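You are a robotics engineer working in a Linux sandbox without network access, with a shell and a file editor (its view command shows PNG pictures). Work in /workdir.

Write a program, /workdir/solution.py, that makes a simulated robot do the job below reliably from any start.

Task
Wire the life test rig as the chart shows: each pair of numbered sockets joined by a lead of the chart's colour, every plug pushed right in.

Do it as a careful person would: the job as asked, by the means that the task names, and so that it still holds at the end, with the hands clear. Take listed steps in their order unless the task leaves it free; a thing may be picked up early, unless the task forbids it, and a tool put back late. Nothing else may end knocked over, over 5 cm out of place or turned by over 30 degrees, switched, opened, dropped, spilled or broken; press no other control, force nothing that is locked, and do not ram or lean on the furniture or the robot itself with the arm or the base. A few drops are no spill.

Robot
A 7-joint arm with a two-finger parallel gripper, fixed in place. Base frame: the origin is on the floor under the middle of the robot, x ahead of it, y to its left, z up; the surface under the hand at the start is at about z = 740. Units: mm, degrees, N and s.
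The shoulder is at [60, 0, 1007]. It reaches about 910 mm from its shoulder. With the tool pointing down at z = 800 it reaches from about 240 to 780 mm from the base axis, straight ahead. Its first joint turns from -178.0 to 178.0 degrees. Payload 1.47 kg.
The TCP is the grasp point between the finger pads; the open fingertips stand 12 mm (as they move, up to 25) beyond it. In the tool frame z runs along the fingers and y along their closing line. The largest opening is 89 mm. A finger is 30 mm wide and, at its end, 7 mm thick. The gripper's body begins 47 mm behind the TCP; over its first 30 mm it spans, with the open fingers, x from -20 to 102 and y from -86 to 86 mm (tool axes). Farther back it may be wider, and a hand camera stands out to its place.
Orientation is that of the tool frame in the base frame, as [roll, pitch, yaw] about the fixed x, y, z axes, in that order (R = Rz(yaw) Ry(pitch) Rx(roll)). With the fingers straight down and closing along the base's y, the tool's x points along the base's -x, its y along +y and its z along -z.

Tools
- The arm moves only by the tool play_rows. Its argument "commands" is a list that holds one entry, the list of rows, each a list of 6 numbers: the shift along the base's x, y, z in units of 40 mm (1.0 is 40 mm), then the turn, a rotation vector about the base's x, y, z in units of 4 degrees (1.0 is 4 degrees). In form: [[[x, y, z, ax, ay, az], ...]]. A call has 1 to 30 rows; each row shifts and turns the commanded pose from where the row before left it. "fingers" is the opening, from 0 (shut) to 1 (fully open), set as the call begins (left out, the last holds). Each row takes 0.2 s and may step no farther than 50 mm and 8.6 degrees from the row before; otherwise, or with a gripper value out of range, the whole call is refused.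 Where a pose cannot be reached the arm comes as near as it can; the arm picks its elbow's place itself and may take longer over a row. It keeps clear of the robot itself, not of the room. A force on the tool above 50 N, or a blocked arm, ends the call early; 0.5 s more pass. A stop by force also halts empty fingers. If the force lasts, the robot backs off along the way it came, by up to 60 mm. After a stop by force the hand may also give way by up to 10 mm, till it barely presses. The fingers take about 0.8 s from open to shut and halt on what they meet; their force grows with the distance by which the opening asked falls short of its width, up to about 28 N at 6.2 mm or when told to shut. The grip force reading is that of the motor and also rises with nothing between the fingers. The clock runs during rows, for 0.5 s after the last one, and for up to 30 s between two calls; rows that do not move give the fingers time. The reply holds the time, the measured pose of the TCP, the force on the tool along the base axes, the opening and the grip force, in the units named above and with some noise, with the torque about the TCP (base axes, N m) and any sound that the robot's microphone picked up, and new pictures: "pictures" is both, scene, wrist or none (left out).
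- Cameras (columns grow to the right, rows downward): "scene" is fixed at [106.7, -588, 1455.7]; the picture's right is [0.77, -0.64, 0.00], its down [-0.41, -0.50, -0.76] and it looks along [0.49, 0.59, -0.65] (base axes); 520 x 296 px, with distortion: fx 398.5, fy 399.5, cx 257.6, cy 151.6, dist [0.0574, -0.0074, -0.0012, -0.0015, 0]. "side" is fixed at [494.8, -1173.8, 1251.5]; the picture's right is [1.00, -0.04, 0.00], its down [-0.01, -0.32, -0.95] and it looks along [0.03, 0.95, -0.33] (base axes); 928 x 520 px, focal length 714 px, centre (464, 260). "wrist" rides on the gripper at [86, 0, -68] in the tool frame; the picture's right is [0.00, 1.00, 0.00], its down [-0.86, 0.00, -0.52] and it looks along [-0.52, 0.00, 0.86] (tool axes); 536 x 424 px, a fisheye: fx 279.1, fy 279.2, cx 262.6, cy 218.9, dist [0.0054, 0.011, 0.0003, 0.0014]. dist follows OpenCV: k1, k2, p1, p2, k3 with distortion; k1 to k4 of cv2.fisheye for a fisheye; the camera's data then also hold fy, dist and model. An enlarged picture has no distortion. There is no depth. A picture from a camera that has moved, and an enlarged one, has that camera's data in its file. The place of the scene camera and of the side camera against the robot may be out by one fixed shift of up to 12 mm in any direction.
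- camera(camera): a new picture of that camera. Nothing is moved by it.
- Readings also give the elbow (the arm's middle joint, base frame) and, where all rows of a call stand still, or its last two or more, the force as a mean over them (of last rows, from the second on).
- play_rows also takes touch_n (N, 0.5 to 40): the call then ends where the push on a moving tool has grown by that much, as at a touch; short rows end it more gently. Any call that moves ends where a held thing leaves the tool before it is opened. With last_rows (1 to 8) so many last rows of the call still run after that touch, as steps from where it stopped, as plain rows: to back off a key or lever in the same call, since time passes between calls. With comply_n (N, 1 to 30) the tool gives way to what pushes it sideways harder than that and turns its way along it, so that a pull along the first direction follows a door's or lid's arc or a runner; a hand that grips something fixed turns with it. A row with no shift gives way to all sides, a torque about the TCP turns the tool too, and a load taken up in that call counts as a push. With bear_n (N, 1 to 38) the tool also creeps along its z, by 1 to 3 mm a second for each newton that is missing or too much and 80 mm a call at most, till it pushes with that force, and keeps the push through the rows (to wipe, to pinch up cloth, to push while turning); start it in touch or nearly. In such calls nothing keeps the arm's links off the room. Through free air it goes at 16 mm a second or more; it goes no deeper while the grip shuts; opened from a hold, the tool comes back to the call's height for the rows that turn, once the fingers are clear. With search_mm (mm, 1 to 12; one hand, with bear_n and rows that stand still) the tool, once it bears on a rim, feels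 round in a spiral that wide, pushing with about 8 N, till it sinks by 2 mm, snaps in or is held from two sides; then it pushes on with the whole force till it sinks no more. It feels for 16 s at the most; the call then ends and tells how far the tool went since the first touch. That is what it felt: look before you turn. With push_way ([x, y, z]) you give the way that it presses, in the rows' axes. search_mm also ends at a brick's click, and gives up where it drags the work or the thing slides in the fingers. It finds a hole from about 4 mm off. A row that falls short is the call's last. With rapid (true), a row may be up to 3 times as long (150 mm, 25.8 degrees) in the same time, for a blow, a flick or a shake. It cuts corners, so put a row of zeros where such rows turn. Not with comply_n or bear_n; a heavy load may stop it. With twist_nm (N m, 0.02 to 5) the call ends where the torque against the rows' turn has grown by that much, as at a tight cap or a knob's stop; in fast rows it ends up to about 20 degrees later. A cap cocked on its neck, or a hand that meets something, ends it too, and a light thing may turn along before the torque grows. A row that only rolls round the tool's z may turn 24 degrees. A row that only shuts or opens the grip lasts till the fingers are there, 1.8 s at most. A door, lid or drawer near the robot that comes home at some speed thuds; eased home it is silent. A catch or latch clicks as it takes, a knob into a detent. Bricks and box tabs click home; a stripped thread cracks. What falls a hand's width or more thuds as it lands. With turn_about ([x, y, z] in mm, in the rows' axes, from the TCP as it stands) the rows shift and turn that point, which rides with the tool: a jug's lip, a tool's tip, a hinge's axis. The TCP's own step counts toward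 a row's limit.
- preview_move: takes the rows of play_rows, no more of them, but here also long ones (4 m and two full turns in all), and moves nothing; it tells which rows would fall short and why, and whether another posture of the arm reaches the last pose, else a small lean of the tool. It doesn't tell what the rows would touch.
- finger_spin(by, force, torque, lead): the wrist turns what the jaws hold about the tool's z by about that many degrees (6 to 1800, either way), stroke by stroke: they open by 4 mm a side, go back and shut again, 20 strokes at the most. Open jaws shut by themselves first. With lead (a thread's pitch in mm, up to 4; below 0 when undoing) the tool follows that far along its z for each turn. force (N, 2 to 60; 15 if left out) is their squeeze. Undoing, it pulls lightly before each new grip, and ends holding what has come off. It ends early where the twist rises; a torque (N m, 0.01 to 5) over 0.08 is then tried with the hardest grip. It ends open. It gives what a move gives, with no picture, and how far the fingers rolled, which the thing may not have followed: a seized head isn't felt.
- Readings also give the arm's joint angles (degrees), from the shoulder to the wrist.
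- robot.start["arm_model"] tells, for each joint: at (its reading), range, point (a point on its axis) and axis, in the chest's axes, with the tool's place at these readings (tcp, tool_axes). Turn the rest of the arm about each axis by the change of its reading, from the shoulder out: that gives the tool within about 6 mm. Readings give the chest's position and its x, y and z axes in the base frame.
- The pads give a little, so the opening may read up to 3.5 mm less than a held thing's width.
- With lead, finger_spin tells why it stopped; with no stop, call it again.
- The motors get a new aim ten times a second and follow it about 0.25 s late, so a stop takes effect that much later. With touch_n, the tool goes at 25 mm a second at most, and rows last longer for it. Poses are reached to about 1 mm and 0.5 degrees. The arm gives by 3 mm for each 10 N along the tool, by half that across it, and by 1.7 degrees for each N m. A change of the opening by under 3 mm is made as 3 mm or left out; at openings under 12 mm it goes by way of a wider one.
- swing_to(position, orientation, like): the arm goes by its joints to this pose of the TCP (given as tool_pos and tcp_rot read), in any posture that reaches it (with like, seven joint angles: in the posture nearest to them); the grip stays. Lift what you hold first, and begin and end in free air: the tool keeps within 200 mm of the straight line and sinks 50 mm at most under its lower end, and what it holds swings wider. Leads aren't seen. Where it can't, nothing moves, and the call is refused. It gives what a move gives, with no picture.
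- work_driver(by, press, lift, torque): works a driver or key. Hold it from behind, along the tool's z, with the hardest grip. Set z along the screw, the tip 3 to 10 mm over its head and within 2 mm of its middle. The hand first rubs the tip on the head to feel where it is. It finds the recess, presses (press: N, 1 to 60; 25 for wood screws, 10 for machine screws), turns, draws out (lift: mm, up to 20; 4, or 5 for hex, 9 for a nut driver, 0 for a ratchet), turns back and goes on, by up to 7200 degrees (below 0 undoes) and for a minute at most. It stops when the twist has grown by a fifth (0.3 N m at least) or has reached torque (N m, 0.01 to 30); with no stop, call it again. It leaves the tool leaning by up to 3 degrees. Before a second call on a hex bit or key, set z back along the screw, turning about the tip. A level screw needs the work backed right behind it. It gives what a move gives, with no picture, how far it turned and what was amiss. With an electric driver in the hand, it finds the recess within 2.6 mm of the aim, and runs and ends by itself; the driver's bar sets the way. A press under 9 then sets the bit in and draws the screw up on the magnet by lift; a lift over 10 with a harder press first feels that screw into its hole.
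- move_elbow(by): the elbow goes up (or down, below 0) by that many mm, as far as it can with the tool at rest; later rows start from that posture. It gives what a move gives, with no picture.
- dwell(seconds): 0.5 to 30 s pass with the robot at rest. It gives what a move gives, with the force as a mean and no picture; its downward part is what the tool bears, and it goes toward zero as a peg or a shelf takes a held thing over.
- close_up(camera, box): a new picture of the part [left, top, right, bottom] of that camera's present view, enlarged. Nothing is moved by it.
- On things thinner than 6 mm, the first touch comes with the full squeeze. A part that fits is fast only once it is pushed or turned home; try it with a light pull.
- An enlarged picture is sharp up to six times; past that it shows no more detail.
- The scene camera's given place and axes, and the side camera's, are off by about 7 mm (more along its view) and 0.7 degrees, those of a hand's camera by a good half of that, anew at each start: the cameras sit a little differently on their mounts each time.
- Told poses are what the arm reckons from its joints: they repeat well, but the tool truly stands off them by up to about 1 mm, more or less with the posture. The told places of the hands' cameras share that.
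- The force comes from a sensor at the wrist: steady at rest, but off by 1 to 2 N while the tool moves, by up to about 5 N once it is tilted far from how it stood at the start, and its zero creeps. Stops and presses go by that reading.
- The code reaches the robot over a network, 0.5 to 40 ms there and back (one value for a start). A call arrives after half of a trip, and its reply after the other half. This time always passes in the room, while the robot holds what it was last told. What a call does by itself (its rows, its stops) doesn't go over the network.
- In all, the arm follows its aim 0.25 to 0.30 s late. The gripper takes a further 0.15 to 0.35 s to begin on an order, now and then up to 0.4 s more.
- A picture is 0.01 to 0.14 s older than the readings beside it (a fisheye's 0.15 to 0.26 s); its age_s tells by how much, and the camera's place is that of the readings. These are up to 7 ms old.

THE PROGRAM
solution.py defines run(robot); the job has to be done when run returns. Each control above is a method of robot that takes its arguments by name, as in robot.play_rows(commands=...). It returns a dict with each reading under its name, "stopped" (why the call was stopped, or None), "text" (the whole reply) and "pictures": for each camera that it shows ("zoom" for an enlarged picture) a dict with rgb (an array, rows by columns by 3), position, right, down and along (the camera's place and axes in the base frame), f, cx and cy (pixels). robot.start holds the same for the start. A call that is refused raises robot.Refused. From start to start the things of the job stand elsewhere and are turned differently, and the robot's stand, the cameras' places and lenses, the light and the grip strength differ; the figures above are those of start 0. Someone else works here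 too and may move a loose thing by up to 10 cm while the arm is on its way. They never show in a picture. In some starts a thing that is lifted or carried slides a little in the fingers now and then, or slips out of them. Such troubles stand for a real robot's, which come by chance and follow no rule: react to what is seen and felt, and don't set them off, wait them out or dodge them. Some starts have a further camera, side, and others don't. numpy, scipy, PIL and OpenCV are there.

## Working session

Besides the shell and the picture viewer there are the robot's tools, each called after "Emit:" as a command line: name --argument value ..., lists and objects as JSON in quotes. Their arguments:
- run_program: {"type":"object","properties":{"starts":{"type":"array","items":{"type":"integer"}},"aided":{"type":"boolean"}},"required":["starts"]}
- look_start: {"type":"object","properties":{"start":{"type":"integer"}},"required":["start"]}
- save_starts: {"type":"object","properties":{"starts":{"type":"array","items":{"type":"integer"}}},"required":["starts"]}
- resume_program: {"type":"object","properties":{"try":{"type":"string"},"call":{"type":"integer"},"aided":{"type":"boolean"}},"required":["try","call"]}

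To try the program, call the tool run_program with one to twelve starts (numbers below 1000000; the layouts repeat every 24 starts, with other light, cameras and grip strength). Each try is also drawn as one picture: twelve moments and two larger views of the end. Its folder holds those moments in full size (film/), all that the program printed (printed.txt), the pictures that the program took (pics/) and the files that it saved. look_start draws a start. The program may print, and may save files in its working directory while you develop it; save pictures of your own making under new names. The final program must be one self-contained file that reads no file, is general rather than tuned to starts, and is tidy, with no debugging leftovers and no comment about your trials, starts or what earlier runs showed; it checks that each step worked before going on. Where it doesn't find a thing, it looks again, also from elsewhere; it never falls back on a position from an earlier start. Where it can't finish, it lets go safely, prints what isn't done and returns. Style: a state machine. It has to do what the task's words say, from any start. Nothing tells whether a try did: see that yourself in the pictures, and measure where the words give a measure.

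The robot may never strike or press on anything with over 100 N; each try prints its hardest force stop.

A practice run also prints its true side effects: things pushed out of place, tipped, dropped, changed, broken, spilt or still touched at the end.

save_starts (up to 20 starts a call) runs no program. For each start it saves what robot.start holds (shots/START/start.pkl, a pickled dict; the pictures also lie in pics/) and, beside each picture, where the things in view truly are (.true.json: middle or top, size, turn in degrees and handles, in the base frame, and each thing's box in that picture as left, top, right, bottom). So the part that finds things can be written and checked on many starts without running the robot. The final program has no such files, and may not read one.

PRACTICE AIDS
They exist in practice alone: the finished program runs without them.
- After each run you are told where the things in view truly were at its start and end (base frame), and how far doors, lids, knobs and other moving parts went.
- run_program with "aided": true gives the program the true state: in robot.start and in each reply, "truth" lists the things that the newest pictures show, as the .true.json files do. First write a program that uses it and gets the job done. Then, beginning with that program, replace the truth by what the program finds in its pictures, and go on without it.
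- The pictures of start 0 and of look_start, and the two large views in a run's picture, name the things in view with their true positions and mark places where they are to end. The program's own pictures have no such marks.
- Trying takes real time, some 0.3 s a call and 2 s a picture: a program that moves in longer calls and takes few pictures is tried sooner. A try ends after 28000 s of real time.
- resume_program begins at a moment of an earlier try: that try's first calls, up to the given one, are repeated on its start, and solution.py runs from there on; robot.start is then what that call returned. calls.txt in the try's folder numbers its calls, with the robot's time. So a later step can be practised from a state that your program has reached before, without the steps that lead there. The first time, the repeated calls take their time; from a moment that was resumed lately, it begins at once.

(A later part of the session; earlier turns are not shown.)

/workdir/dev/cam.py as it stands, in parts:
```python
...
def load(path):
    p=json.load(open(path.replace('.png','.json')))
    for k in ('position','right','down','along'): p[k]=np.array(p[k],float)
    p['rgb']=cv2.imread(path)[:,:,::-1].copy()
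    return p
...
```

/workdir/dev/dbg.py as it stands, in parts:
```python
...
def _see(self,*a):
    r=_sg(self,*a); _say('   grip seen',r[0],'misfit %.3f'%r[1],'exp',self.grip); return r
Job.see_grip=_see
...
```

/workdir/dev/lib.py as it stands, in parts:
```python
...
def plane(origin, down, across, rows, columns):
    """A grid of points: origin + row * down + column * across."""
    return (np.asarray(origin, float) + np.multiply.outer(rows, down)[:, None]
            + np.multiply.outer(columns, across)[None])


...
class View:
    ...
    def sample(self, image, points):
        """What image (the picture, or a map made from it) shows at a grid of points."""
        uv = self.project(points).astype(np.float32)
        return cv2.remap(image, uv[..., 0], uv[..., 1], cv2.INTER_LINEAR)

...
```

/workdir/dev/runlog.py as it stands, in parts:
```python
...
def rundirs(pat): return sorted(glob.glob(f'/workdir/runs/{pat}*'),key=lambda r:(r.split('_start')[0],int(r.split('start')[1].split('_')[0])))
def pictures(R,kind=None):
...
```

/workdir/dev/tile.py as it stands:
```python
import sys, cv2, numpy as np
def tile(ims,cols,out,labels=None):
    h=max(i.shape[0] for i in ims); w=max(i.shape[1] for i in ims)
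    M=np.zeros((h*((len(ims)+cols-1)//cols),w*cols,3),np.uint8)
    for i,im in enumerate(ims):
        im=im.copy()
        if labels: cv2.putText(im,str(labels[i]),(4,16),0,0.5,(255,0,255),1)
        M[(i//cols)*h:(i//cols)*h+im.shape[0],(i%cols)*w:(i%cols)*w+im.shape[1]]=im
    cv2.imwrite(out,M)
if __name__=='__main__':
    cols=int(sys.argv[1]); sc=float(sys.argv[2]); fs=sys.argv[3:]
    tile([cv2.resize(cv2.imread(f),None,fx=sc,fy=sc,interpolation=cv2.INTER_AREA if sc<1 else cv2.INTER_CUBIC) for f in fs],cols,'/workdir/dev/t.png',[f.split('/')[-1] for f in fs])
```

```bash
cd /workdir/runs; for r in 017*; do echo == $r; grep -E "insert|stopped in row .*(sank|above|blocked)|thud|pop" $r/trace.txt | cut -c1-12,95-200 | grep -v '^ *#[0-9]*-' | tr -s ' ' | tr '\n' ';'; echo; grep insert $r/trace.txt | sed 's/.*tip-sock//; s/f=.*//' | tr '\n' ';'; echo; done
```

```text
== 017_start0
 #40 stoppe i | snap [13.9, 0.8, 2.1] [-10.46, -0.84, 1.34]; #56 stoppe i | snap [11.6, 1.3, 0.7] [-9.17, -0.59, 2.66]; #76 stoppe i | snap [15.9, 2.3, 1.2] [-9.56, 0.48, 2.57]; #92 stoppe i | snap [12.4, 1.3, 0.7] [-9.4, -0.82, 2.52]; #112 stopse i | snap [12.7, 1.7, 1.0] [-9.61, -1.37, 2.36]; #128 stopse i | snap [6.6, 0.9, 0.4] [-6.63, -0.69, 0.83]; #149 stopse i | snap [16.2, 2.5, 1.3] [-9.6, -0.28, 2.39]; #165 stopse i | snap [7.5, 1.1, 0.5] [-8.07, -1.6, 0.78]; #185 stopse i | snap [12.2, 1.2, 0.8] [-9.42, -1.43, 2.71]; #201 stopse i | snap [7.0, 1.0, 0.3] [-8.13, -1.14, 1.91]; #221 stopse i | None [11.5, 1.1, 1.4] [-12.81, -1.64, 0.68]; #222 stopse i | snap [4.6, 0.5, -0.3] [-10.22, -2.18, 1.15]; #238 stopse i | snap [11.8, 1.6, 0.6] [-8.96, -1.73, 2.15]; #258 stopse i | snap [16.2, 1.4, 1.4] [-10.07, -2.28, 2.15]; #274 stopse i | snap [10.2, 1.9, 0.7] [-8.57, -2.88, 0.88]; #294 stopse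 i | snap [15.8, 7.4, 0.0] [-8.51, -1.83, 0.07]; #310 stopse i | snap [10.8, 1.6, 0.7] [-8.61, -2.8, 0.87];
 [15.9 -0.1 -3.4] pose [ 0.1  1.5 -6.7] ; [15.5  0.2 -1.2] pose [-0.1  0.7 -2.7] ; [15.2 -0.1 -1. ] pose [-0.1  1.2 -2.4] ; [15.   0.1 -1.4] pose [-0.2  0.7 -3.3] ; [15.6 -0.1 -1.7] pose [-0.8  0.2 -3.7] ; [15.7 -0.1 -0.9] pose [-0.2  0.3 -2.2] ; [15.5 -0.  -1.8] pose [ 0.   0.8 -3. ] ; [15.1 -0.  -1.4] pose [-0.1 -0.5 -3.3] ; [15.7  0.1 -1.8] pose [ 0.  -0.4 -3.5] ; [15.7 -0.3 -1.5] pose [ 0.  -0.1 -2.9] ; [15.6 -0.1 -5.9] pose [ -0.2  -0.2 -11. ] ; [15.4 -0.3 -1.8] pose [ 0.  -0.5 -3.3] ; [15.5 -0.3 -1.5] pose [ 0.  -0.7 -3.7] ; [15.9 -0.3 -1.3] pose [-0.1 -1.5 -3.2] ; [15.   0.1 -0.8] pose [ 0.9  1.4 -2.1] ; [15.2 -0.2 -1.1] pose [ 0.  -0.9 -2.7] ;
== 017_start10
 #39 stoppe i | snap [11.7, 0.6, 0.6] [-9.62, 0.73, 1.71]; #55 stoppe i | snap [15.1, 1.0, 0.7] [-13.0, -1.28, 0.95]; #75 stoppe i | snap [12.0, 0.7, 0.0] [-9.11, 1.04, 2.57]; #91 stoppe i | snap [16.4, 0.9, 1.1] [-8.81, -0.57, 2.03]; #112 stopse i | None [11.9, 0.1, 0.7] [-10.48, -0.33, 1.06]; #113 stopse i | snap [3.9, -0.2, -0.1] [-11.33, -0.56, 1.38]; #129 stopse i | snap [12.6, 0.4, 0.1] [-10.47, -0.69, 2.25]; #150 stopse i | snap [8.3, 0.6, 1.0] [-9.21, 0.42, 2.17]; #166 stopse i | snap [7.0, 0.7, 0.4] [-8.24, -1.6, 0.86]; #186 stopse i | snap [17.2, 0.9, 1.2] [-11.82, -0.08, 2.27]; #202 stopse i | snap [7.9, 0.8, 0.4] [-8.66, -0.47, 0.86]; #222 stopse i | snap [12.8, 0.7, 0.2] [-11.93, -0.42, 1.91]; #238 stopse i | snap [7.5, 1.0, 0.2] [-9.26, -0.2, 1.34]; #258 stopse i | None [7.7, 0.3, 3.2] [-7.93, -0.56, -0.44]; #259 stopse i | snap [8.6, 0.6, -0.6] [-11.88, -1.18, 0.77]; #275 stopse i | snap [16.0, 0.8, 0.4] [-9.78, -1.83, 1.45]; #295 stopse i | snap [12.6, 0.9, 0.2] [-10.43, -1.24, 2.31]; #311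 stopse i | snap [12.1, 1.1, 1.2] [-8.76, -2.06, 1.07];
 [16.1 -0.3 -1.7] pose [-0.2  0.9 -3.2] ; [16.9 -0.4 -4. ] pose [-0.3 -0.1 -7.5] ; [16.1 -0.4 -2. ] pose [-0.2  1.  -2.6] ; [16.3 -0.7 -0.2] pose [-0.4 -0.5 -2.5] ; [15.9 -0.2 -5.2] pose [-0.2  2.2 -8.7] ; [16.1 -0.6 -2.4] pose [-0.2 -0.  -3.9] ; [15.5 -0.6 -2.3] pose [-0.2  0.3 -4.6] ; [15.6 -0.7 -1.6] pose [-0.3 -1.3 -3.4] ; [15.8 -0.2 -2.8] pose [-0.3 -0.5 -4.7] ; [16.1 -0.6 -2. ] pose [-0.2 -0.9 -3.7] ; [15.9 -0.5 -2.1] pose [-0.2 -0.3 -4.4] ; [15.8 -0.5 -2. ] pose [-0.  -0.6 -3.4] ; [17.1 -0.4 -4.4] pose [-0.3 -0.9 -9.9] ; [16.7 -0.6 -1.8] pose [-0.2 -1.3 -3.5] ; [15.4 -0.8 -2. ] pose [-0.3 -0.9 -3.1] ; [15.8 -0.7 -1.6] pose [-0.4 -1.2 -3.5] ;
== 017_start12
 #39 stoppe i | snap [13.1, 0.6, 2.0] [-10.35, -0.45, 1.07]; #55 stoppe i | snap [17.6, 0.4, 3.1] [-10.13, -0.59, 0.91]; #75 stoppe i | snap [11.7, 0.9, 0.5] [-10.03, -1.36, 1.24]; #91 stoppe i | snap [7.1, 0.8, 0.3] [-7.68, -1.18, 1.96]; #111 stopse i | snap [12.0, 1.0, 0.7] [-9.38, -0.59, 2.19]; #127 stopse i | snap [7.3, 0.9, 0.5] [-8.4, -0.85, 2.2]; #147 stopse i | snap [15.8, 1.6, 0.3] [-10.23, -0.48, 2.9]; #163 stopse i | None [9.6, 1.0, 0.4] [-9.74, -0.85, 2.18]; #164 stopse i | snap [3.0, 0.2, -0.1] [-9.32, -1.2, 1.4];
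 [17.2  0.2 -4.2] pose [ 0.2  1.1 -7. ] ; [17.4  0.  -0.4] pose [ 0.7  2.2 -3.4] ; [15.5  0.2 -2. ] pose [-0.4  0.  -4.1] ; [16.2 -0.1 -1.3] pose [-0.1 -0.3 -2.5] ; [16.1  0.2 -1.7] pose [-0.   0.6 -3.1] ; [16.6  0.1 -1.6] pose [-0.1 -0.4 -3.3] ; [16.7 -0.2 -2.1] pose [ 0.1  0.7 -3.2] ; [15.7 -0.2 -2.6] pose [ 0.3 -0.2 -5.4] ;
== 017_start21
 #39 stoppe i | snap [12.4, 0.2, 0.9] [-9.36, -0.68, 1.74]; #55 stoppe i | snap [6.9, 0.3, 0.1] [-7.49, -1.07, 0.88]; #75 stoppe i | snap [7.9, -0.3, 0.3] [-8.48, -0.4, 2.54]; #91 stoppe i | snap [8.6, 0.6, -0.2] [-9.61, -0.26, 1.57]; #111 stopse i | snap [16.0, 0.2, 1.0] [-13.62, -0.42, 1.66]; #127 stopse i | snap [7.8, 0.2, -0.3] [-9.12, -0.73, 2.17]; #147 stopse i | snap [10.9, 0.2, 0.4] [-9.56, -0.39, 2.31]; #163 stopse i | snap [12.8, 0.5, 0.4] [-10.53, -0.55, 2.46]; #183 stopse i | snap [7.0, 0.5, 0.3] [-7.37, -0.95, 2.14]; #199 stopse i | snap [6.8, 0.7, 0.4] [-7.23, -1.86, 0.86]; #219 stopse i | snap [13.9, 0.8, 0.5] [-10.47, -1.56, 2.01]; #235 stopse i | None [12.6, 0.6, 1.0] [-14.8, -1.44, 0.03]; #236 stopse i | None [2.8, 0.4, -0.3] [-9.56, -0.46, -0.12]; #256 stopse i | snap [16.1, 0.8, 0.9] [-9.66, -1.63, 1.95]; #272 stopse i | snap [7.6, 1.1, 0.7] [-8.75, -2.26, 0.7]; #292 stopse i | None [10.9, 9.4, -3.8] [-7.57, 0.56, 0.33];
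 [15.9  0.2 -1.8] pose [-0.4  0.3 -3.9] ; [15.6  0.3 -1.5] pose [-0.1 -0.2 -3. ] ; [15.3  0.2 -2.1] pose [-0.1  0.4 -3.1] ; [16.   0.2 -2.5] pose [-0.1  0.1 -4.2] ; [15.7  0.2 -5.1] pose [ 0.4  0.8 -9.7] ; [15.8  0.1 -2.7] pose [ 0.1  0.4 -3.4] ; [15.9 -0.2 -2.1] pose [-0.2 -0.1 -3.9] ; [15.9  0.2 -2.5] pose [-0.1 -0.1 -4.3] ; [15.2  0.2 -1.9] pose [ 0.1 -1.  -3.1] ; [15.2  0.  -1.6] pose [ 0.  -1.3 -3.3] ; [16.1 -0.1 -2.1] pose [-0.2 -2.  -4.7] ; [14.3 -0.5 -6.3] pose [ -0.2  -2.1 -12. ] ; [15.5  0.1 -1.5] pose [ 0.  -1.2 -3.5] ; [15.5 -0.1 -1.5] pose [-0.1 -1.5 -3.6] ; [ 218.1 -162.9   35.4] pose [-7.8 -0.   3. ] ;
== 017_start4
 #39 stoppe i | snap [11.9, -0.5, 1.0] [-9.99, 0.48, 1.34]; #55 stoppe i | snap [12.4, -0.2, 0.5] [-10.84, -0.04, 1.78]; #75 stoppe i | snap [11.9, -0.6, 0.4] [-9.45, 0.38, 2.09]; #91 stoppe i | snap [7.5, 0.1, 0.1] [-8.13, -0.63, 0.92]; #112 stopse i | None [8.1, 0.9, 1.3] [-7.24, -1.13, 0.21]; #113 stopse i | None [7.4, -1.3, -0.4] [-13.69, -0.12, -0.19]; #129 stopse i | snap [13.0, -0.2, 0.1] [-10.44, -0.11, 2.09]; #150 stopse i | snap [17.5, -0.9, 2.2] [-12.42, -0.34, 1.75]; #166 stopse i | snap [7.9, 0.1, 0.3] [-8.79, 0.44, 2.43]; #186 stopse i | snap [14.7, -0.1, 1.9] [-11.72, 0.27, 1.67]; #202 stopse i | snap [12.6, -0.1, 0.4] [-9.88, 0.39, 2.57]; #223 stopse i | snap [16.9, -0.2, 1.4] [-11.78, 0.27, 2.56]; #239 stopse i | snap [7.2, 0.1, -0.2] [-7.62, 0.07, 0.75]; #259 stopse i | snap [11.9, -0.2, 0.4] [-9.42, -0.1, 2.06]; #275 stopse i | snap [10.9, 0.5, 0.1] [-8.84, -0.76, 1.87];
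 [16.4 -0.1 -2.5] pose [-0.   0.7 -4.7] ; [16.7  0.2 -2.5] pose [ 0.1  0.6 -4.2] ; [16.  -0.  -1.7] pose [-0.3  0.7 -3.1] ; [16.1 -0.1 -2.5] pose [-0.  -0.3 -4. ] ; [16.  -0.2 -4.7] pose [-0.1  0.  -9. ] ; [17.1 -0.4 -2.8] pose [ 0.1  0.1 -4.3] ; [16.2 -0.1 -3.6] pose [-0.2 -0.4 -7.9] ; [16.5 -0.3 -2. ] pose [-0.1  0.1 -3.7] ; [17.2 -0.4 -3.8] pose [-0.1 -0.5 -7.6] ; [16.8 -0.3 -2.2] pose [-0.  -0.2 -3.6] ; [16.9 -0.3 -2.4] pose [ 0.1 -0.  -4.6] ; [16.5 -0.1 -1.6] pose [ 0.1 -0.5 -2.6] ; [16.7 -0.4 -1.6] pose [-0.1 -0.2 -3. ] ; [16.6 -0.4 -1.8] pose [-0.1 -1.3 -3. ] ;
== 017_start7
 #39 stoppe i | snap [7.4, -0.2, 0.6] [-8.07, 0.37, 1.72]; #55 stoppe i | snap [7.5, 0.1, 0.2] [-8.17, 0.2, 1.12]; #75 stoppe i | snap [15.6, -0.1, 1.2] [-15.67, -0.45, 1.89]; #91 stoppe i | snap [12.3, 0.0, 0.3] [-8.95, -0.43, 2.96]; #112 stopse i | snap [7.1, -0.3, 0.1] [-7.93, -0.79, 2.43]; #128 stopse i | snap [8.0, 0.2, 0.1] [-9.14, -1.12, 2.54]; #148 stopse i | snap [12.3, -0.1, 0.5] [-9.5, -1.39, 1.95]; #164 stopse i | snap [7.4, 0.0, 0.5] [-7.76, -0.08, 1.66]; #186 stopse i | snap [9.1, -0.1, 2.1] [-11.02, -1.17, -2.18]; #202 stopse i | snap [12.1, 0.5, 0.2] [-9.39, -0.1, 2.52]; #223 stopse i | snap [12.8, 0.4, 0.4] [-9.45, -0.32, 2.12]; #239 stopse i | snap [12.3, 0.6, 0.4] [-8.86, -0.32, 1.56]; #259 stopse i | snap [6.9, 0.3, -0.3] [-8.51, 0.07, 1.33]; #275 stopse i | None [10.5, 0.1, 0.7] [-11.02, -0.97, 1.04]; #276 stopse i | None [2.4, 0.3, -0.3] [-9.36, -0.25, 0.69];
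 [15.9  0.  -1.3] pose [-0.5  1.  -2.9] ; [16.3 -0.2 -1.6] pose [ 0.1  0.8 -3.1] ; [16.3 -0.1 -5. ] pose [-0.5  0.  -9.6] ; [15.7 -0.1 -1.5] pose [-0.1  0.3 -2.5] ; [15.9 -0.1 -1.7] pose [-0.1  0.1 -2.7] ; [15.9 -0.1 -2.2] pose [-0.  -0.3 -3.7] ; [16.1 -0.2 -1.7] pose [-0.2 -0.4 -3.4] ; [15.8  0.2 -1.2] pose [-0.2  0.3 -3. ] ; [-4.9  0.1 -1.7] pose [ 0.1 -0.  -2.8] ; [15.7  0.2 -1.4] pose [ 0.2 -0.4 -2.7] ; [15.6  0.1 -2.4] pose [-0.  -0.3 -3.7] ; [15.7  0.3 -1.7] pose [ 0.2 -0.5 -3.5] ; [15.7  0.3 -1.2] pose [-0.  -0.5 -1.8] ; [14.7  0.1 -4. ] pose [ 0.7 -1.8 -7.5] ;
```

View /workdir/runs/017_start0/film.png

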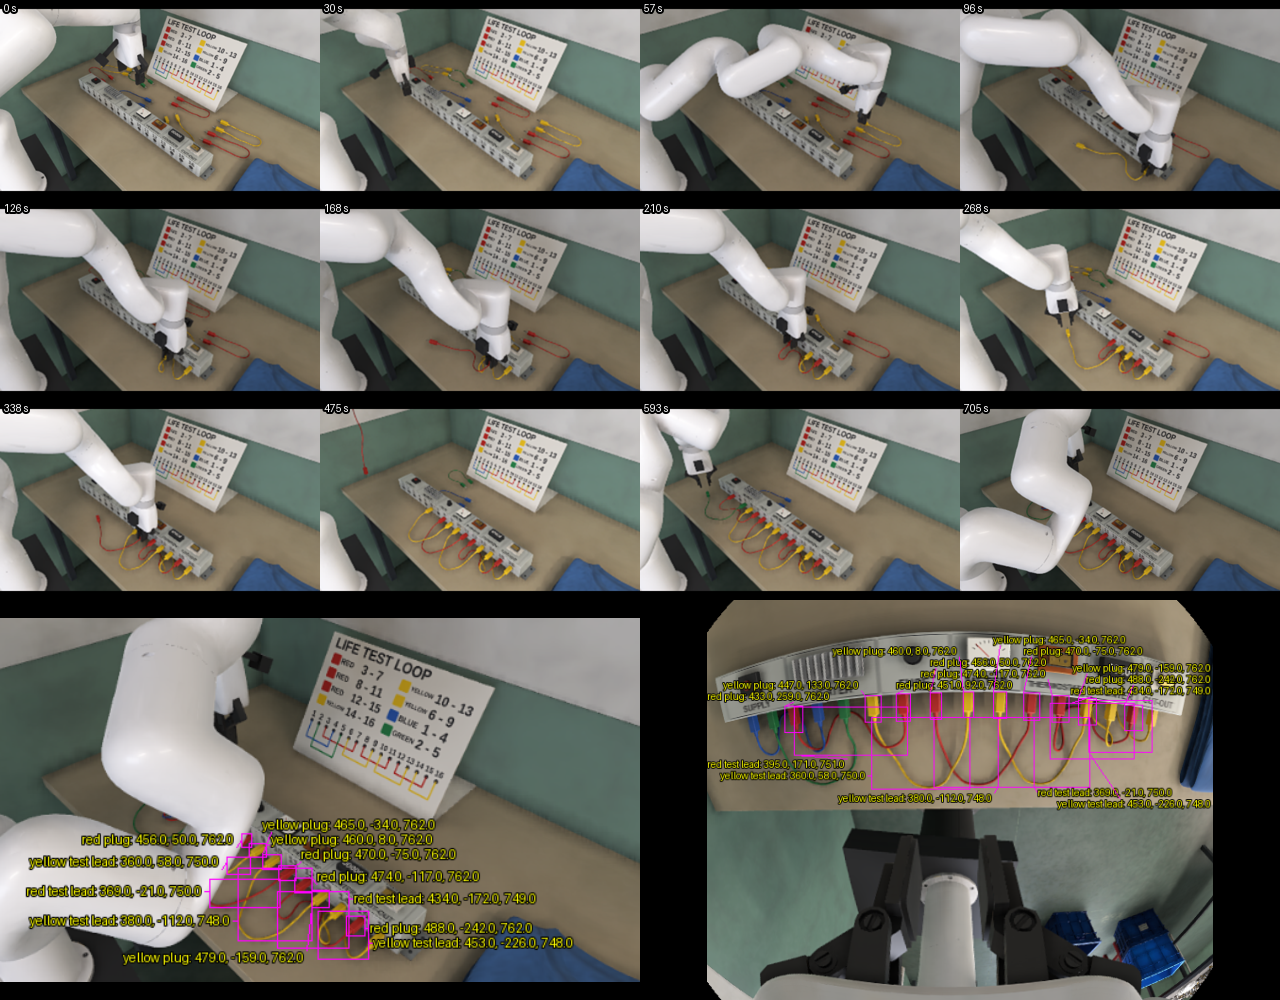

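```bash
cd /workdir/runs; tail -22 017_start21/trace.txt | cut -c1-220; echo; tail -4 017_start4/trace.txt| cut -c1-220; echo; tail -4 017_start12/trace.txt| cut -c1-220; echo; grep -n -B14 -A3 '#186 ' 017_start7/trace.txt| cut -c1-220; tail -4 017_start7/trace.txt| cut -c1-220; grep -h "grip seen" 017*/trace.txt | awk 'NR%2==0' | awk '{print}' | sed 's/grip seen//; s/misfit//; s/exp//' | tr -d '[]' | awk '{printf "(%.1f %.1f %.1f %.2f) ", $1-$5,$2-$6,$3,$4} END {print ""}'
```

```text
#267-267 t=584 bring_plug  J 
   grip seen [  2.7  25.1 -10.6] misfit 0.007 exp [ 7.1 19.5 -0. ]
#268-269 t=586 check_grip  J 
   #272 stopped in row 4: it sank and bears again, or is held from two sides; the commanded pose i | snap [7.6, 1.1, 0.7] [-8.75, -2.26, 0.7]
#270-272 t=595 insert tip-sock [15.5 -0.1 -1.5] pose [-0.1 -1.5 -3.6] f=[-0.8 -0.6 -0.4] w=13.2 J [166 -96  85]
#273-274 t=598 release  J 
#275-274 t=598 choose_link ('blue', 1, 4) J 
#275-278 t=604 find_first_plug blue [154.2  98.5   6.5] h=-77 mis=0.01 clut=0 plan=(np.float64(0.345734323831934), array([152.8, 104.3,  26. , -76.8,   0. ,   0. ])) J 
#279-280 t=608 look_closely blue [154.4  99.6   6.5] h=-76 mis=0.02 clut=0 plan=(np.float64(0.41679139493492834), array([152.9, 105.5,  26. , -75.9,   0. ,   0. ])) J 
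   grip seen [ 6.6 19.4 -0. ] misfit 0.019 exp [ 6.  19.4  0. ]
#281-284 t=614 grasp w=12.8 at [153.6 105.9  25.9 -76.   -0.2  -0. ] f=[ 0.2 -0.6 -0.1] J [ 151 -100  134]
#285-287 t=627 carry_lead  J 
   #288 stopped in row 13: the force on the tool passed its limit at 57 N (the readings are from a | None  
   grip seen [  6.3  17.9 -16. ] misfit 0.019 exp [ 6.6 19.4 -0. ]
#288-289 t=630 check_grip  J 
   #290 stopped in row 4: the force on the tool passed its limit at 68 N (the readings are from af | None  
   #291 stopped in row 8: the force on the tool passed its limit at 57 N (the readings are from af | None  
   #292 stopped in row 4: it sank and bears again, or is held from two sides; the commanded pose i | None [10.9, 9.4, -3.8] [-7.57, 0.56, 0.33]
#290-293 t=654 insert tip-sock [ 218.1 -162.9   35.4] pose [-7.8 -0.   3. ] f=[-0.  -0.3 -0.2] w=12.8 J [ 143 -100   58]
#294-295 t=657 release  J 
#296-297 t=661 find_second_plug  J 
#298-300 t=666 park  J 

#276-277 t=600 release  J 
#278-277 t=600 choose_link ('blue', 1, 4) J 
#278-281 t=606 find_first_plug  J 
#282-284 t=611 park  J 

#165-166 t=364 release  J 
#167-166 t=364 choose_link ('yellow', 6, 9) J 
#167-170 t=371 find_first_plug  J 
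#171-173 t=376 park  J 

84-#159-159 t=356 bring_plug  J 
85-   grip seen [ 2.6 25.8 -8.1] misfit 0.011 exp [ 6.7 20.2 -0. ]
86-#160-161 t=358 check_grip  J 
87-   #164 stopped in row 4: it sank and bears again, or is held from two sides; the commanded pose i | snap [7.4, 0.0, 0.5] [-7.76, -0.08, 1.66]
88-#162-164 t=368 insert tip-sock [15.8  0.2 -1.2] pose [-0.2  0.3 -3. ] f=[-0.9  0.1 -1.5] w=13.3 J [2 3 4]
89-#165-166 t=371 release  J 
90-#167-166 t=371 choose_link ('yellow', 6, 9) J 
91-#167-170 t=378 find_first_plug yellow [105.3 328.    6.5] h=-168 mis=0.03 clut=10 plan=(np.float64(5.685502339616808), array([ 112.6,  322.4,   30.8, -168.3,  -16. ,    0. ])) J 
92-#171-173 t=386 look_closely yellow [106.1 328.6   6.5] h=-169 mis=0.04 clut=0 plan=(np.float64(5.4407281454692455), array([ 113.3,  322.8,   30.8, -169.5,  -16. ,    0. ])) J 
93-   grip seen [-14.8  25.9  -0. ] misfit 0.185 exp [ 6.  25.9  0. ]
94-#174-177 t=391 grasp w=14.0 at [113.8 321.5  31.1 190.7 -16.2   0.2] f=[-0.1  0.5  0.8] J [   7   27 -163]
95-#178-181 t=413 carry_lead  J 
96-   grip seen [ 5.7 28.8 -8. ] misfit 0.044 exp [-14.8  25.9  -0. ]
97-#182-183 t=416 check_grip  J 
98:   #186 stopped in row 4: it sank and bears again, or is held from two sides; the commanded pose i | snap [9.1, -0.1, 2.1] [-11.02, -1.17, -2.18]
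99-#184-186 t=427 insert tip-sock [-4.9  0.1 -1.7] pose [ 0.1 -0.  -2.8] f=[-1.  -0.2  0.6] w=12.7 J [ 34 -34  -5]
100-#187-188 t=430 release  J 
101-#189-190 t=434 find_second_plug yellow [-70.3 202.9   6.5] h=65 mis=0.03 clut=0 plan=(np.float64(1.2404489068212123), array([-72.8, 197.4,  26. ,  65.4,   0. ,   0. ])) J 
#277-278 t=629 release  J 
#279-278 t=629 choose_link ('blue', 1, 4) J 
#279-282 t=635 find_first_plug  J 
#283-285 t=640 park  J 
(-6.3 7.8 -4.6 0.02) (-4.9 5.9 -7.5 0.01) (-3.9 4.8 -5.9 0.01) (-3.3 4.9 -5.9 0.01) (-4.2 5.3 -6.4 0.01) (-4.4 5.2 -7.2 0.01) (-3.8 5.0 -5.1 0.01) (-3.4 4.7 -5.7 0.01) (-4.6 5.1 -7.1 0.01) (-4.0 4.8 -7.5 0.01) (-3.9 4.9 -6.5 0.01) (-3.4 4.8 -6.6 0.01) (-4.3 5.5 -7.9 0.01) (-4.3 5.2 -8.1 0.01) (-3.2 4.5 -8.4 0.01) (-3.3 4.4 -8.8 0.01) (-4.7 5.7 -7.1 0.02) (-5.2 6.1 -7.4 0.02) (-4.8 5.7 -6.3 0.02) (-5.1 5.6 -6.9 0.02) (-4.5 5.1 -7.2 0.01) (-4.9 5.9 -8.2 0.01) (-4.7 6.6 -5.6 0.02) (-4.1 4.4 -8.2 0.01) (-3.8 4.9 -9.1 0.01) (-4.8 5.5 -8.5 0.01) (-3.5 4.8 -8.0 0.01) (-4.0 4.7 -8.1 0.01) (-5.2 6.8 -5.8 0.01) (-5.2 5.7 -8.9 0.01) (-4.0 5.7 -10.2 0.01) (-4.5 5.8 -8.3 0.01) (-4.6 5.1 -3.4 0.01) (-4.4 5.2 -6.8 0.01) (-3.7 4.3 -5.7 0.01) (-3.9 4.8 -6.2 0.02) (-3.4 4.1 -6.3 0.01) (-4.1 4.9 -6.7 0.01) (-3.6 4.2 -5.7 0.01) (-3.5 4.6 -6.6 0.01) (-4.1 5.5 -6.8 0.01) (-4.3 5.2 -7.9 0.01) (-3.5 4.8 -6.7 0.01) (-3.6 4.8 -6.3 0.02) (-3.8 5.3 -8.0 0.01) (-4.4 5.4 -8.4 0.01) (-4.1 4.6 -6.0 0.01) (-3.7 4.7 -7.2 0.01) (-3.2 4.2 -7.6 0.01) (-4.3 5.9 -9.1 0.01) (-4.7 5.5 -7.8 0.01) (-4.1 5.3 -8.2 0.01) (-4.2 5.7 -9.7 0.01) (-4.4 5.6 -10.6 0.01) (-0.3 -1.5 -16.0 0.02) (-4.9 6.6 -6.8 0.01) (-5.1 5.5 -7.7 0.01) (-4.4 5.7 -7.4 0.01) (-3.9 4.9 -6.3 0.01) (-5.3 6.2 -9.2 0.01) (-5.6 6.2 -9.1 0.01) (-6.7 8.3 -4.2 0.02) (-4.4 5.6 -7.5 0.04) (-7.1 8.5 -7.1 0.01)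 (-5.3 5.7 -9.2 0.01) (-4.2 4.9 -7.5 0.01) (-4.1 5.2 -7.4 0.01) (-5.2 5.6 -8.9 0.01) (-4.7 5.5 -9.3 0.01) (-4.5 5.9 -7.5 0.01) (-4.8 6.1 -8.3 0.01) (-4.7 5.6 -7.1 0.01) (-3.4 5.7 -7.0 0.01) (-3.9 5.7 -8.1 0.01) (-4.0 6.1 -8.8 0.04) (-3.8 5.2 -6.4 0.01) (-4.1 5.6 -8.1 0.01) (20.5 2.9 -8.0 0.04) (-3.9 5.4 -9.3 0.01) (-3.1 4.4 -7.6 0.01) (-4.1 5.5 -8.2 0.01) (-4.3 5.6 -10.9 0.01) (-4.2 5.8 -9.8 0.01) 
```

View /workdir/runs/017_start21/film.png

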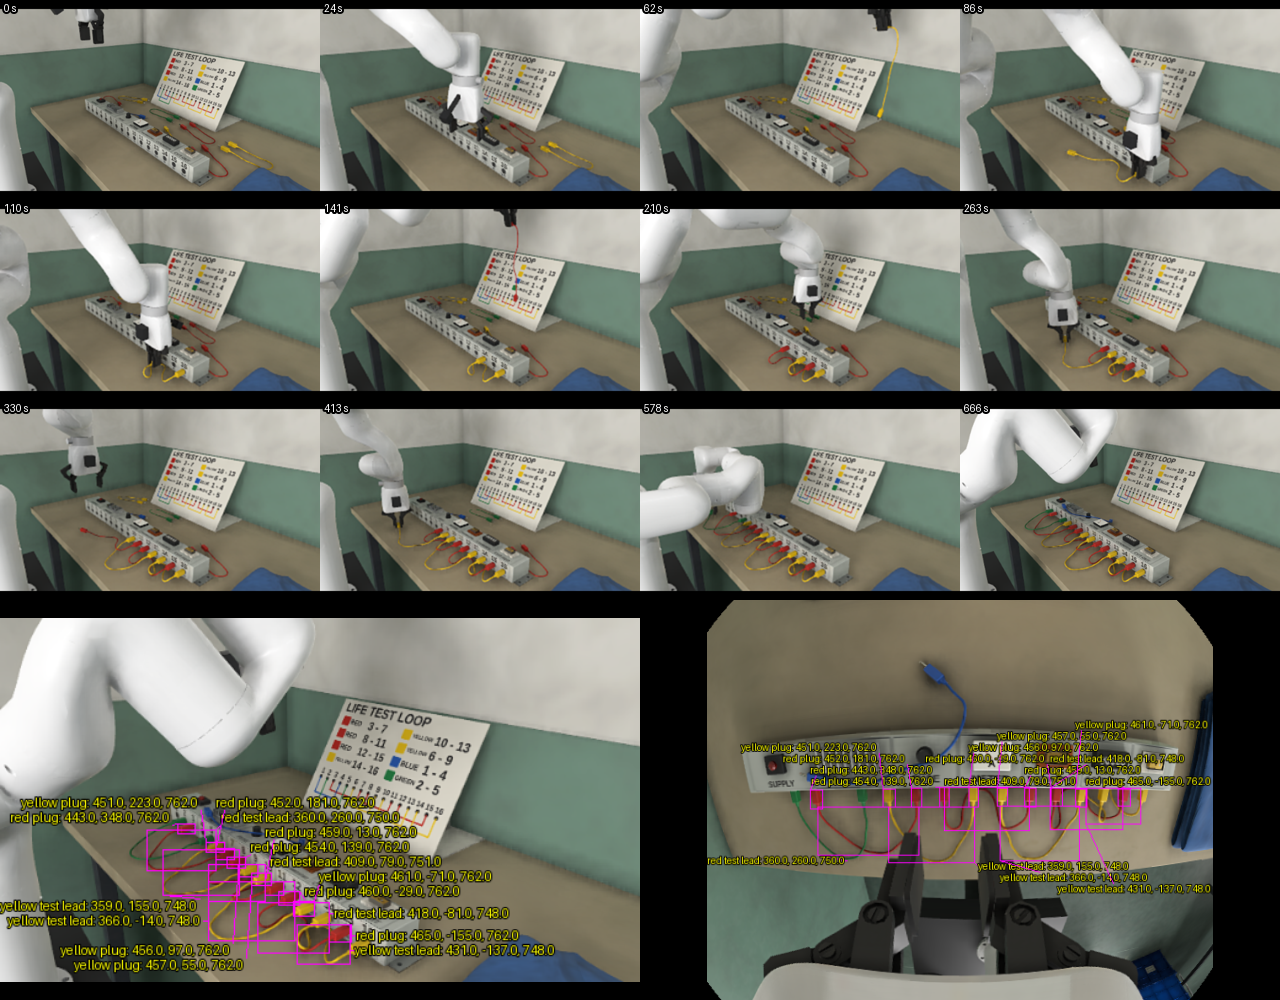

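```bash
cd /workdir/runs; for r in 017*; do echo $r $(grep -E "insert|grasp" $r/trace.txt | sed 's/.* J //' | tr -s ' ' | tr '\n' ' '); done; cd ../dev; cat runlog.py; python3 - <<'E'
import pickle,numpy as np
np.set_printoptions(precision=0,suppress=True,linewidth=200)
L=pickle.load(open('/workdir/runs/017_start21/calls.pkl','rb'))
for e in L:
    if 170<e['n']<291 and 'joint angles' in e['reply'] and e['call']=='play_rows' and e['state'] in('carry_lead','find_first_plug','find_second_plug','check_grip'): print(e['n'],e['state'],np.array(e['reply']['joint angles']),np.array(e['reply']['tool_pos']),np.array(e['reply']['elbow']))
E
```

```text
017_start0 [ -17 -4 -127] [-17 -17 -44] [ 4 -14 -124] [-11 -15 -37] [ -9 11 -101] [-26 -4 -38] [ -2 -2 -122] [-18 1 -21] [-18 12 -65] [-26 4 -23] [-10 16 -62] [-22 16 -8] [ -35 22 -120] [-27 16 -14] [ -9 30 -44] [-24 31 7] [19 20 98] [ 9 -8 -5] [ 29 6 -38] [14 5 13] [ 36 -2 122] [ 36 -23 0] [ 58 -10 -69] [ 52 -17 22] [ 44 -36 91] [ 138 -114 45] [ 169 -118 12] [ 164 -123 61] [ 152 -135 111] [131 -97 68] [168 -97 -28] [ 158 -102 80]
017_start10 [-23 25 -67] [-44 16 -23] [-34 29 -67] [-40 23 -10] [-23 42 -76] [-47 23 -17] [ -24 32 -104] [-45 36 2] [-32 39 -99] [-36 22 -9] [-19 36 -39] [-32 34 10] [ -44 44 -109] [-30 27 2] [ -9 36 -23] [-21 35 23] [ 26 12 114] [10 -1 6] [ 27 13 -30] [19 6 24] [36 0 92] [ 37 -17 10] [ 51 -1 -60] [ 52 -15 27] [ 38 -33 102] [ 55 -28 12] [ 66 -14 -21] [ 64 -24 26] [ 48 -39 70] [ 71 -38 13] [ 74 -18 -82] [ 77 -38 22]
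017_start12 [-25 17 -92] [-29 3 -27] [ -4 9 -106] [-26 8 -22] [-24 28 -76] [-33 11 -20] [ -6 19 -102] [-28 22 -5] [ 27 13 116] [ 0 -11 -19] [ 28 1 -78] [5 1 2] [ -21 7 -108] [-1 1 -6] [ 19 13 -34] [ 6 11 14]
017_start21 [-33 25 -97] [-42 16 -21] [ -13 20 -112] [-37 21 -11] [-26 38 -58] [-33 11 -19] [ -2 16 -104] [-27 22 -2] [-25 34 -47] [-26 16 -7] [ -8 30 -38] [-24 31 10] [ 30 17 146] [10 -8 -1] [ 35 4 -69] [17 2 16] [34 -6 96] [ 50 -34 6] [ 69 -22 -36] [ 60 -29 18] [ 10 -28 -102] [ 61 -36 12] [ 72 -21 -28] [ 64 -27 22] [ 41 -44 76] [ 155 -119 62] [175 -89 38] [166 -96 85] [ 151 -100 134] [ 143 -100 58]
017_start4 [-24 19 -81] [-49 12 -30] [-39 23 -80] [-48 18 -21] [ 10 22 113] [-29 -5 -34] [ -2 -3 -116] [-23 4 -16] [ -30 17 -106] [-22 -1 -20] [ -3 11 -53] [-19 11 -5] [ -27 23 -104] [-17 4 -9] [ 14 12 -80] [-8 13 6] [ 25 4 105] [ 24 -25 -5] [ 43 -9 -38] [ 32 -15 12] [ -14 -12 -148] [ 28 -17 6] [ 45 -4 -26] [39 -7 28] [ 27 -26 68] [ 64 -41 9] [ 78 -25 -71] [ 77 -42 17]
017_start7 [ 3 -7 -96] [-22 -17 -44] [ -7 -9 -80] [-18 -12 -33] [ 26 0 122] [ -4 -30 -39] [ 23 -27 -86] [ 2 -21 -24] [ -22 0 -141] [ -4 -20 -29] [ 27 -16 -98] [ 0 -7 -8] [-24 -2 -99] [ -3 -10 -13] [ 18 2 -45] [2 3 4] [ 7 27 -163] [ 34 -34 -5] [ 54 -19 -38] [ 42 -24 12] [ 10 -17 -135] [ 50 -38 4] [ 70 -26 -17] [ 58 -25 22] [ 43 -42 60] [ 127 -105 59] [ 166 -112 26] [ 158 -117 65]
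from lib import *
import pickle,glob,json
from tile import tile
np.set_printoptions(precision=2,suppress=True,linewidth=200)
def rundirs(pat): return sorted(glob.glob(f'/workdir/runs/{pat}*'),key=lambda r:(r.split('_start')[0],int(r.split('start')[1].split('_')[0])))
def pictures(R,kind=None):
    L=pickle.load(open(R+'/calls.pkl','rb')); files=[f for f in sorted(glob.glob(R+'/pics/*.png'),key=lambda f:int(f.split('/')[-1].split('_')[0])) if not f.split('/')[-1].startswith('000')]
    E=[e for e in L if e['pics']]; files=files[len(files)-len(E):]
    for e,f in zip(E,files):
        c,p=list(e['pics'].items())[0]
        if kind and c!=kind: continue
        p=dict(p,rgb=cv2.imread(f)[:,:,::-1].copy()); e['file']=f
        yield e,View(p,Frame(*e['frame']),e['mount'])
176 carry_lead [36. 32. -7. 56.  4. 54. 97.] [ 702.  388. 1170.] [ 226.  111. 1228.]
177 carry_lead [ 54.   5.  -4.  78.   0.  98. 138.] [ 367.  369. 1170.] [ 108.   59. 1295.]
178 carry_lead [ 38. -14. -29. 157. -12.  36. 107.] [377.  58. 820.] [  56.  -36. 1302.]
179 check_grip [ 51.  -7. -36. 151.  -7.  35.  18.] [407.  95. 820.] [  89.  -14. 1303.]
186 find_second_plug [ 66.  -4. -21. 127.  -2.  57. -46.] [370. 308. 932.] [  88.   17. 1303.]
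195 check_grip [ 62.   3. -29. 141.   3.  36.  28.] [403. 220. 820.] [ 112.   43. 1297.]
202 find_first_plug [ 62.  21. -32. 101.   4.  47.  29.] [580. 322. 950.] [ 154.  116. 1264.]
204 find_first_plug [ 34.   6. -44. 120.  11.  41. -19.] [596. -77. 950.] [ 137.    8. 1294.]
212 carry_lead [  7.  27. -34.  53.  16.  96. -93.] [ 637. -136. 1170.] [ 232.   -9. 1249.]
213 carry_lead [ 72.  23. -25.  55.  10. 104. 139.] [ 364.  454. 1170.] [ 130.  143. 1259.]
214 carry_lead [ 62. -10. -39. 153. -11.  35. 121.] [376. 144. 820.] [  85.  -24. 1303.]
215 check_grip [ 68.  -0. -41. 145.  -1.  36.  26.] [405. 180. 820.] [ 106.   22. 1300.]
222 find_second_plug [ 71.   8. -20. 114.   3.  59. -43.] [367. 392. 932.] [ 106.   78. 1291.]
231 check_grip [ 81.  19. -36. 124.  16.  42.  32.] [398. 347. 820.] [ 111.  127. 1271.]
239 find_first_plug [ 66.  23. -37. 100.   7.  48.  27.] [581. 323. 950.] [ 150.  126. 1261.]
241 find_first_plug [ 43.   7. -54. 119.  13.  42. -20.] [596. -76. 951.] [ 139.   16. 1294.]
249 carry_lead [ 38.  35. -53.  49.  32.  91.  86.] [ 689.  130. 1170.] [ 239.   87. 1229.]
250 carry_lead [ 89.  30. -52.  54.  26.  98. 136.] [ 361.  509. 1170.] [ 105.  173. 1245.]
251 carry_lead [102. -10. -71. 148. -16.  36. 132.] [373. 199. 820.] [ 116.  -25. 1298.]
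252 check_grip [ 144.  -25. -105.  134.  -36.   45.   62.] [401. 262. 820.] [ 201.  -42. 1266.]
259 find_second_plug [175. -45. -99. 100. -46.  76.  -6.] [364. 448. 932.] [ 277.   32. 1208.]
268 check_grip [163. -74. -91. 112. -76.  84.  91.] [396. 388. 820.] [ 345.  -34. 1085.]
275 find_first_plug [157. -65. -85.  94. -80.  88.  71.] [580. 322. 951.] [ 324.  -56. 1133.]
277 find_first_plug [100. -77. -73. 114. -81.  87.  35.] [596. -77. 951.] [ 160. -269. 1087.]
285 carry_lead [169. -49. -86.  47. -63. 112. 118.] [ 612.  229. 1171.] [ 284.   10. 1203.]
286 carry_lead [175. -40. -90.  62. -47. 104. 147.] [ 478.  379. 1171.] [ 254.   36. 1230.]
287 carry_lead [110. -62. -89. 131. -69.  72. 139.] [488.  88. 830.] [ 198. -225. 1144.]
288 check_grip [126. -69. -91. 120. -74.  80.  64.] [520. 138. 820.] [ 262. -192. 1112.]
```

```bash
cd /workdir/runs; for r in 017_start4 017_start7 017_start12; do ls $r/pics/*wrist.png | tail -3 | head -2; done > /tmp/l; cat /tmp/l; python3 ../dev/tile.py 2 1.2 $(cat /tmp/l)
```

```text
017_start4/pics/325_wrist.png
017_start4/pics/327_wrist.png
017_start7/pics/326_wrist.png
017_start7/pics/328_wrist.png
017_start12/pics/205_wrist.png
017_start12/pics/207_wrist.png
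```

View /workdir/dev/t.png

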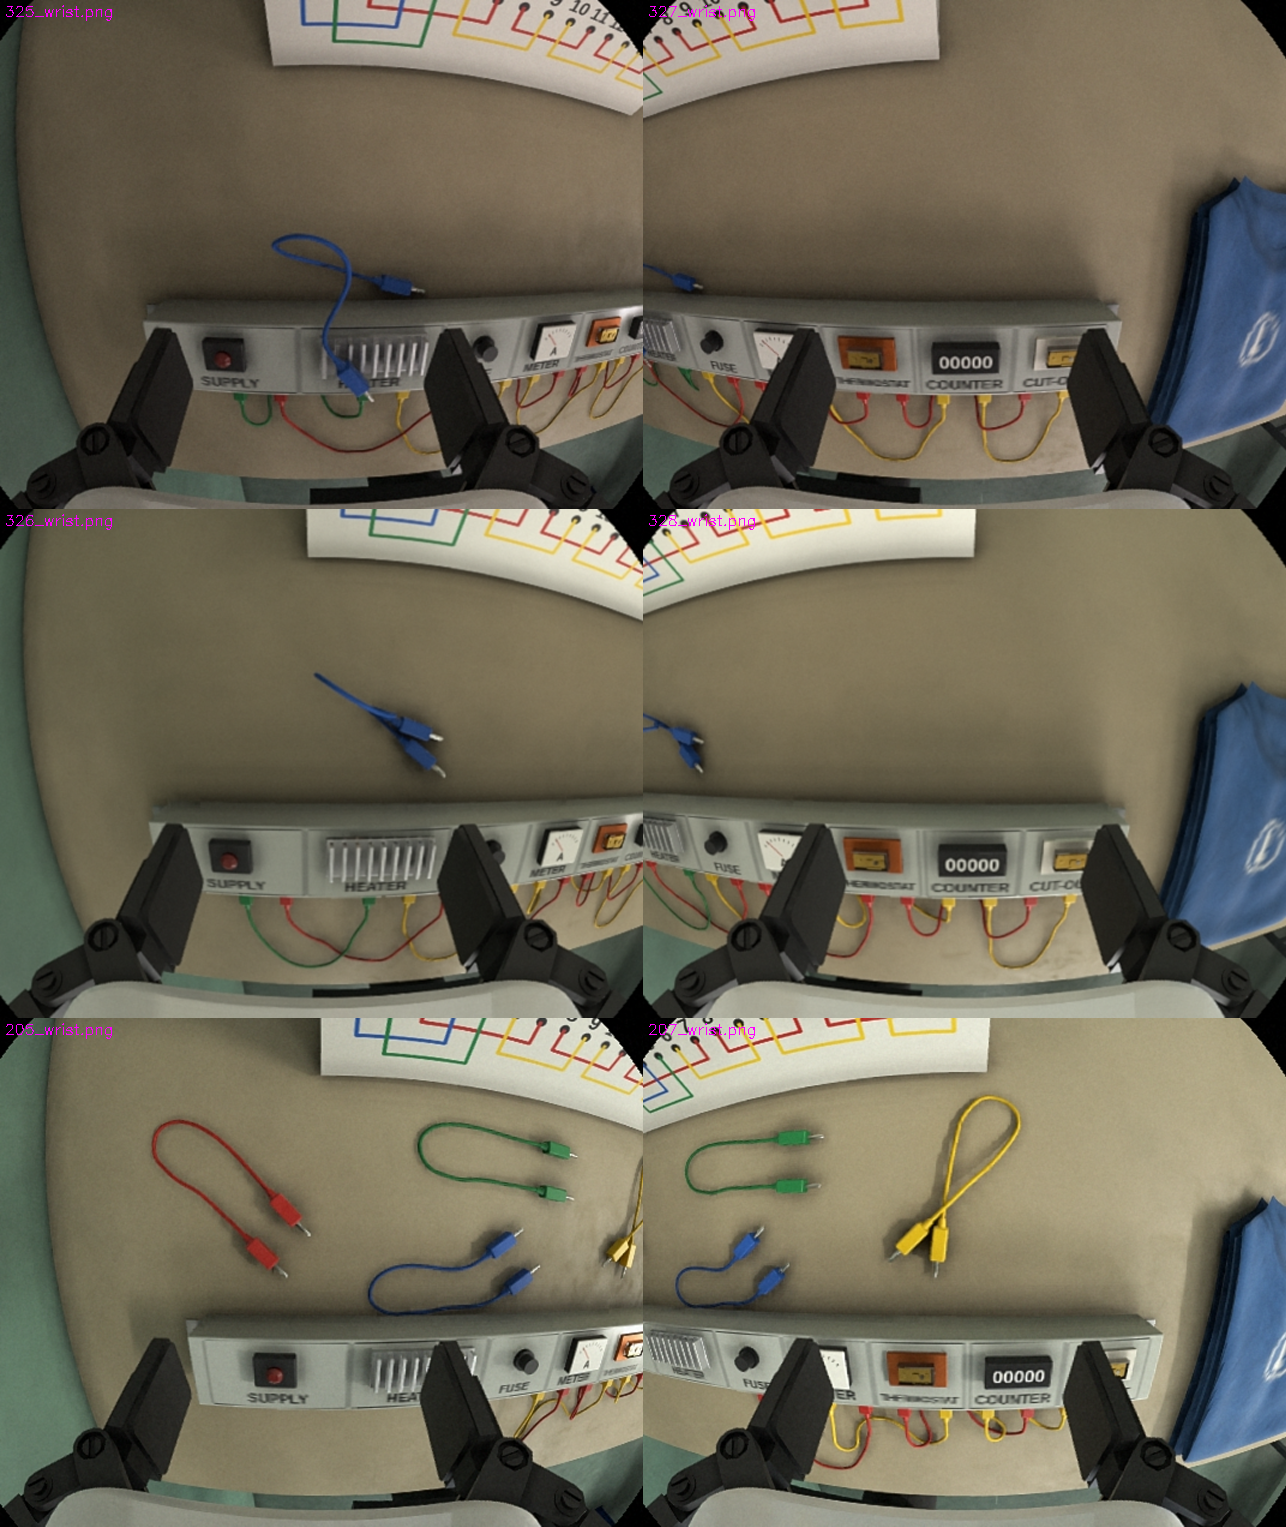

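```bash
cd /workdir/dev; cat > d6.py <<'E'
from runlog import *
import sys
out=[]
for R in rundirs(sys.argv[1]):
    V=[v for e,v in pictures(R,'wrist') if e['state']=='find_first_plug'][:2]
    xs=np.arange(330,50,-0.7); ys=np.arange(560,-480,-0.7)
    P=plane([0,0,3],[1,0,0],[0,1,0],xs,ys)
    V.sort(key=lambda v:-v.place[1])
    a,b=[v.sample(v.rgb,P) for v in V]
    im=np.where((ys>30)[None,:,None],a,b); im=np.ascontiguousarray(im[:,:,::-1])
    cv2.putText(im,R.split('/')[-1],(5,20),0,0.6,(255,255,255),2); out.append(im)
for i in range(0,len(out),3): cv2.imwrite(f't{i//3}.png',np.vstack(out[i:i+3]))
E
python3 d6.py 017
```

```text
(no output)
```

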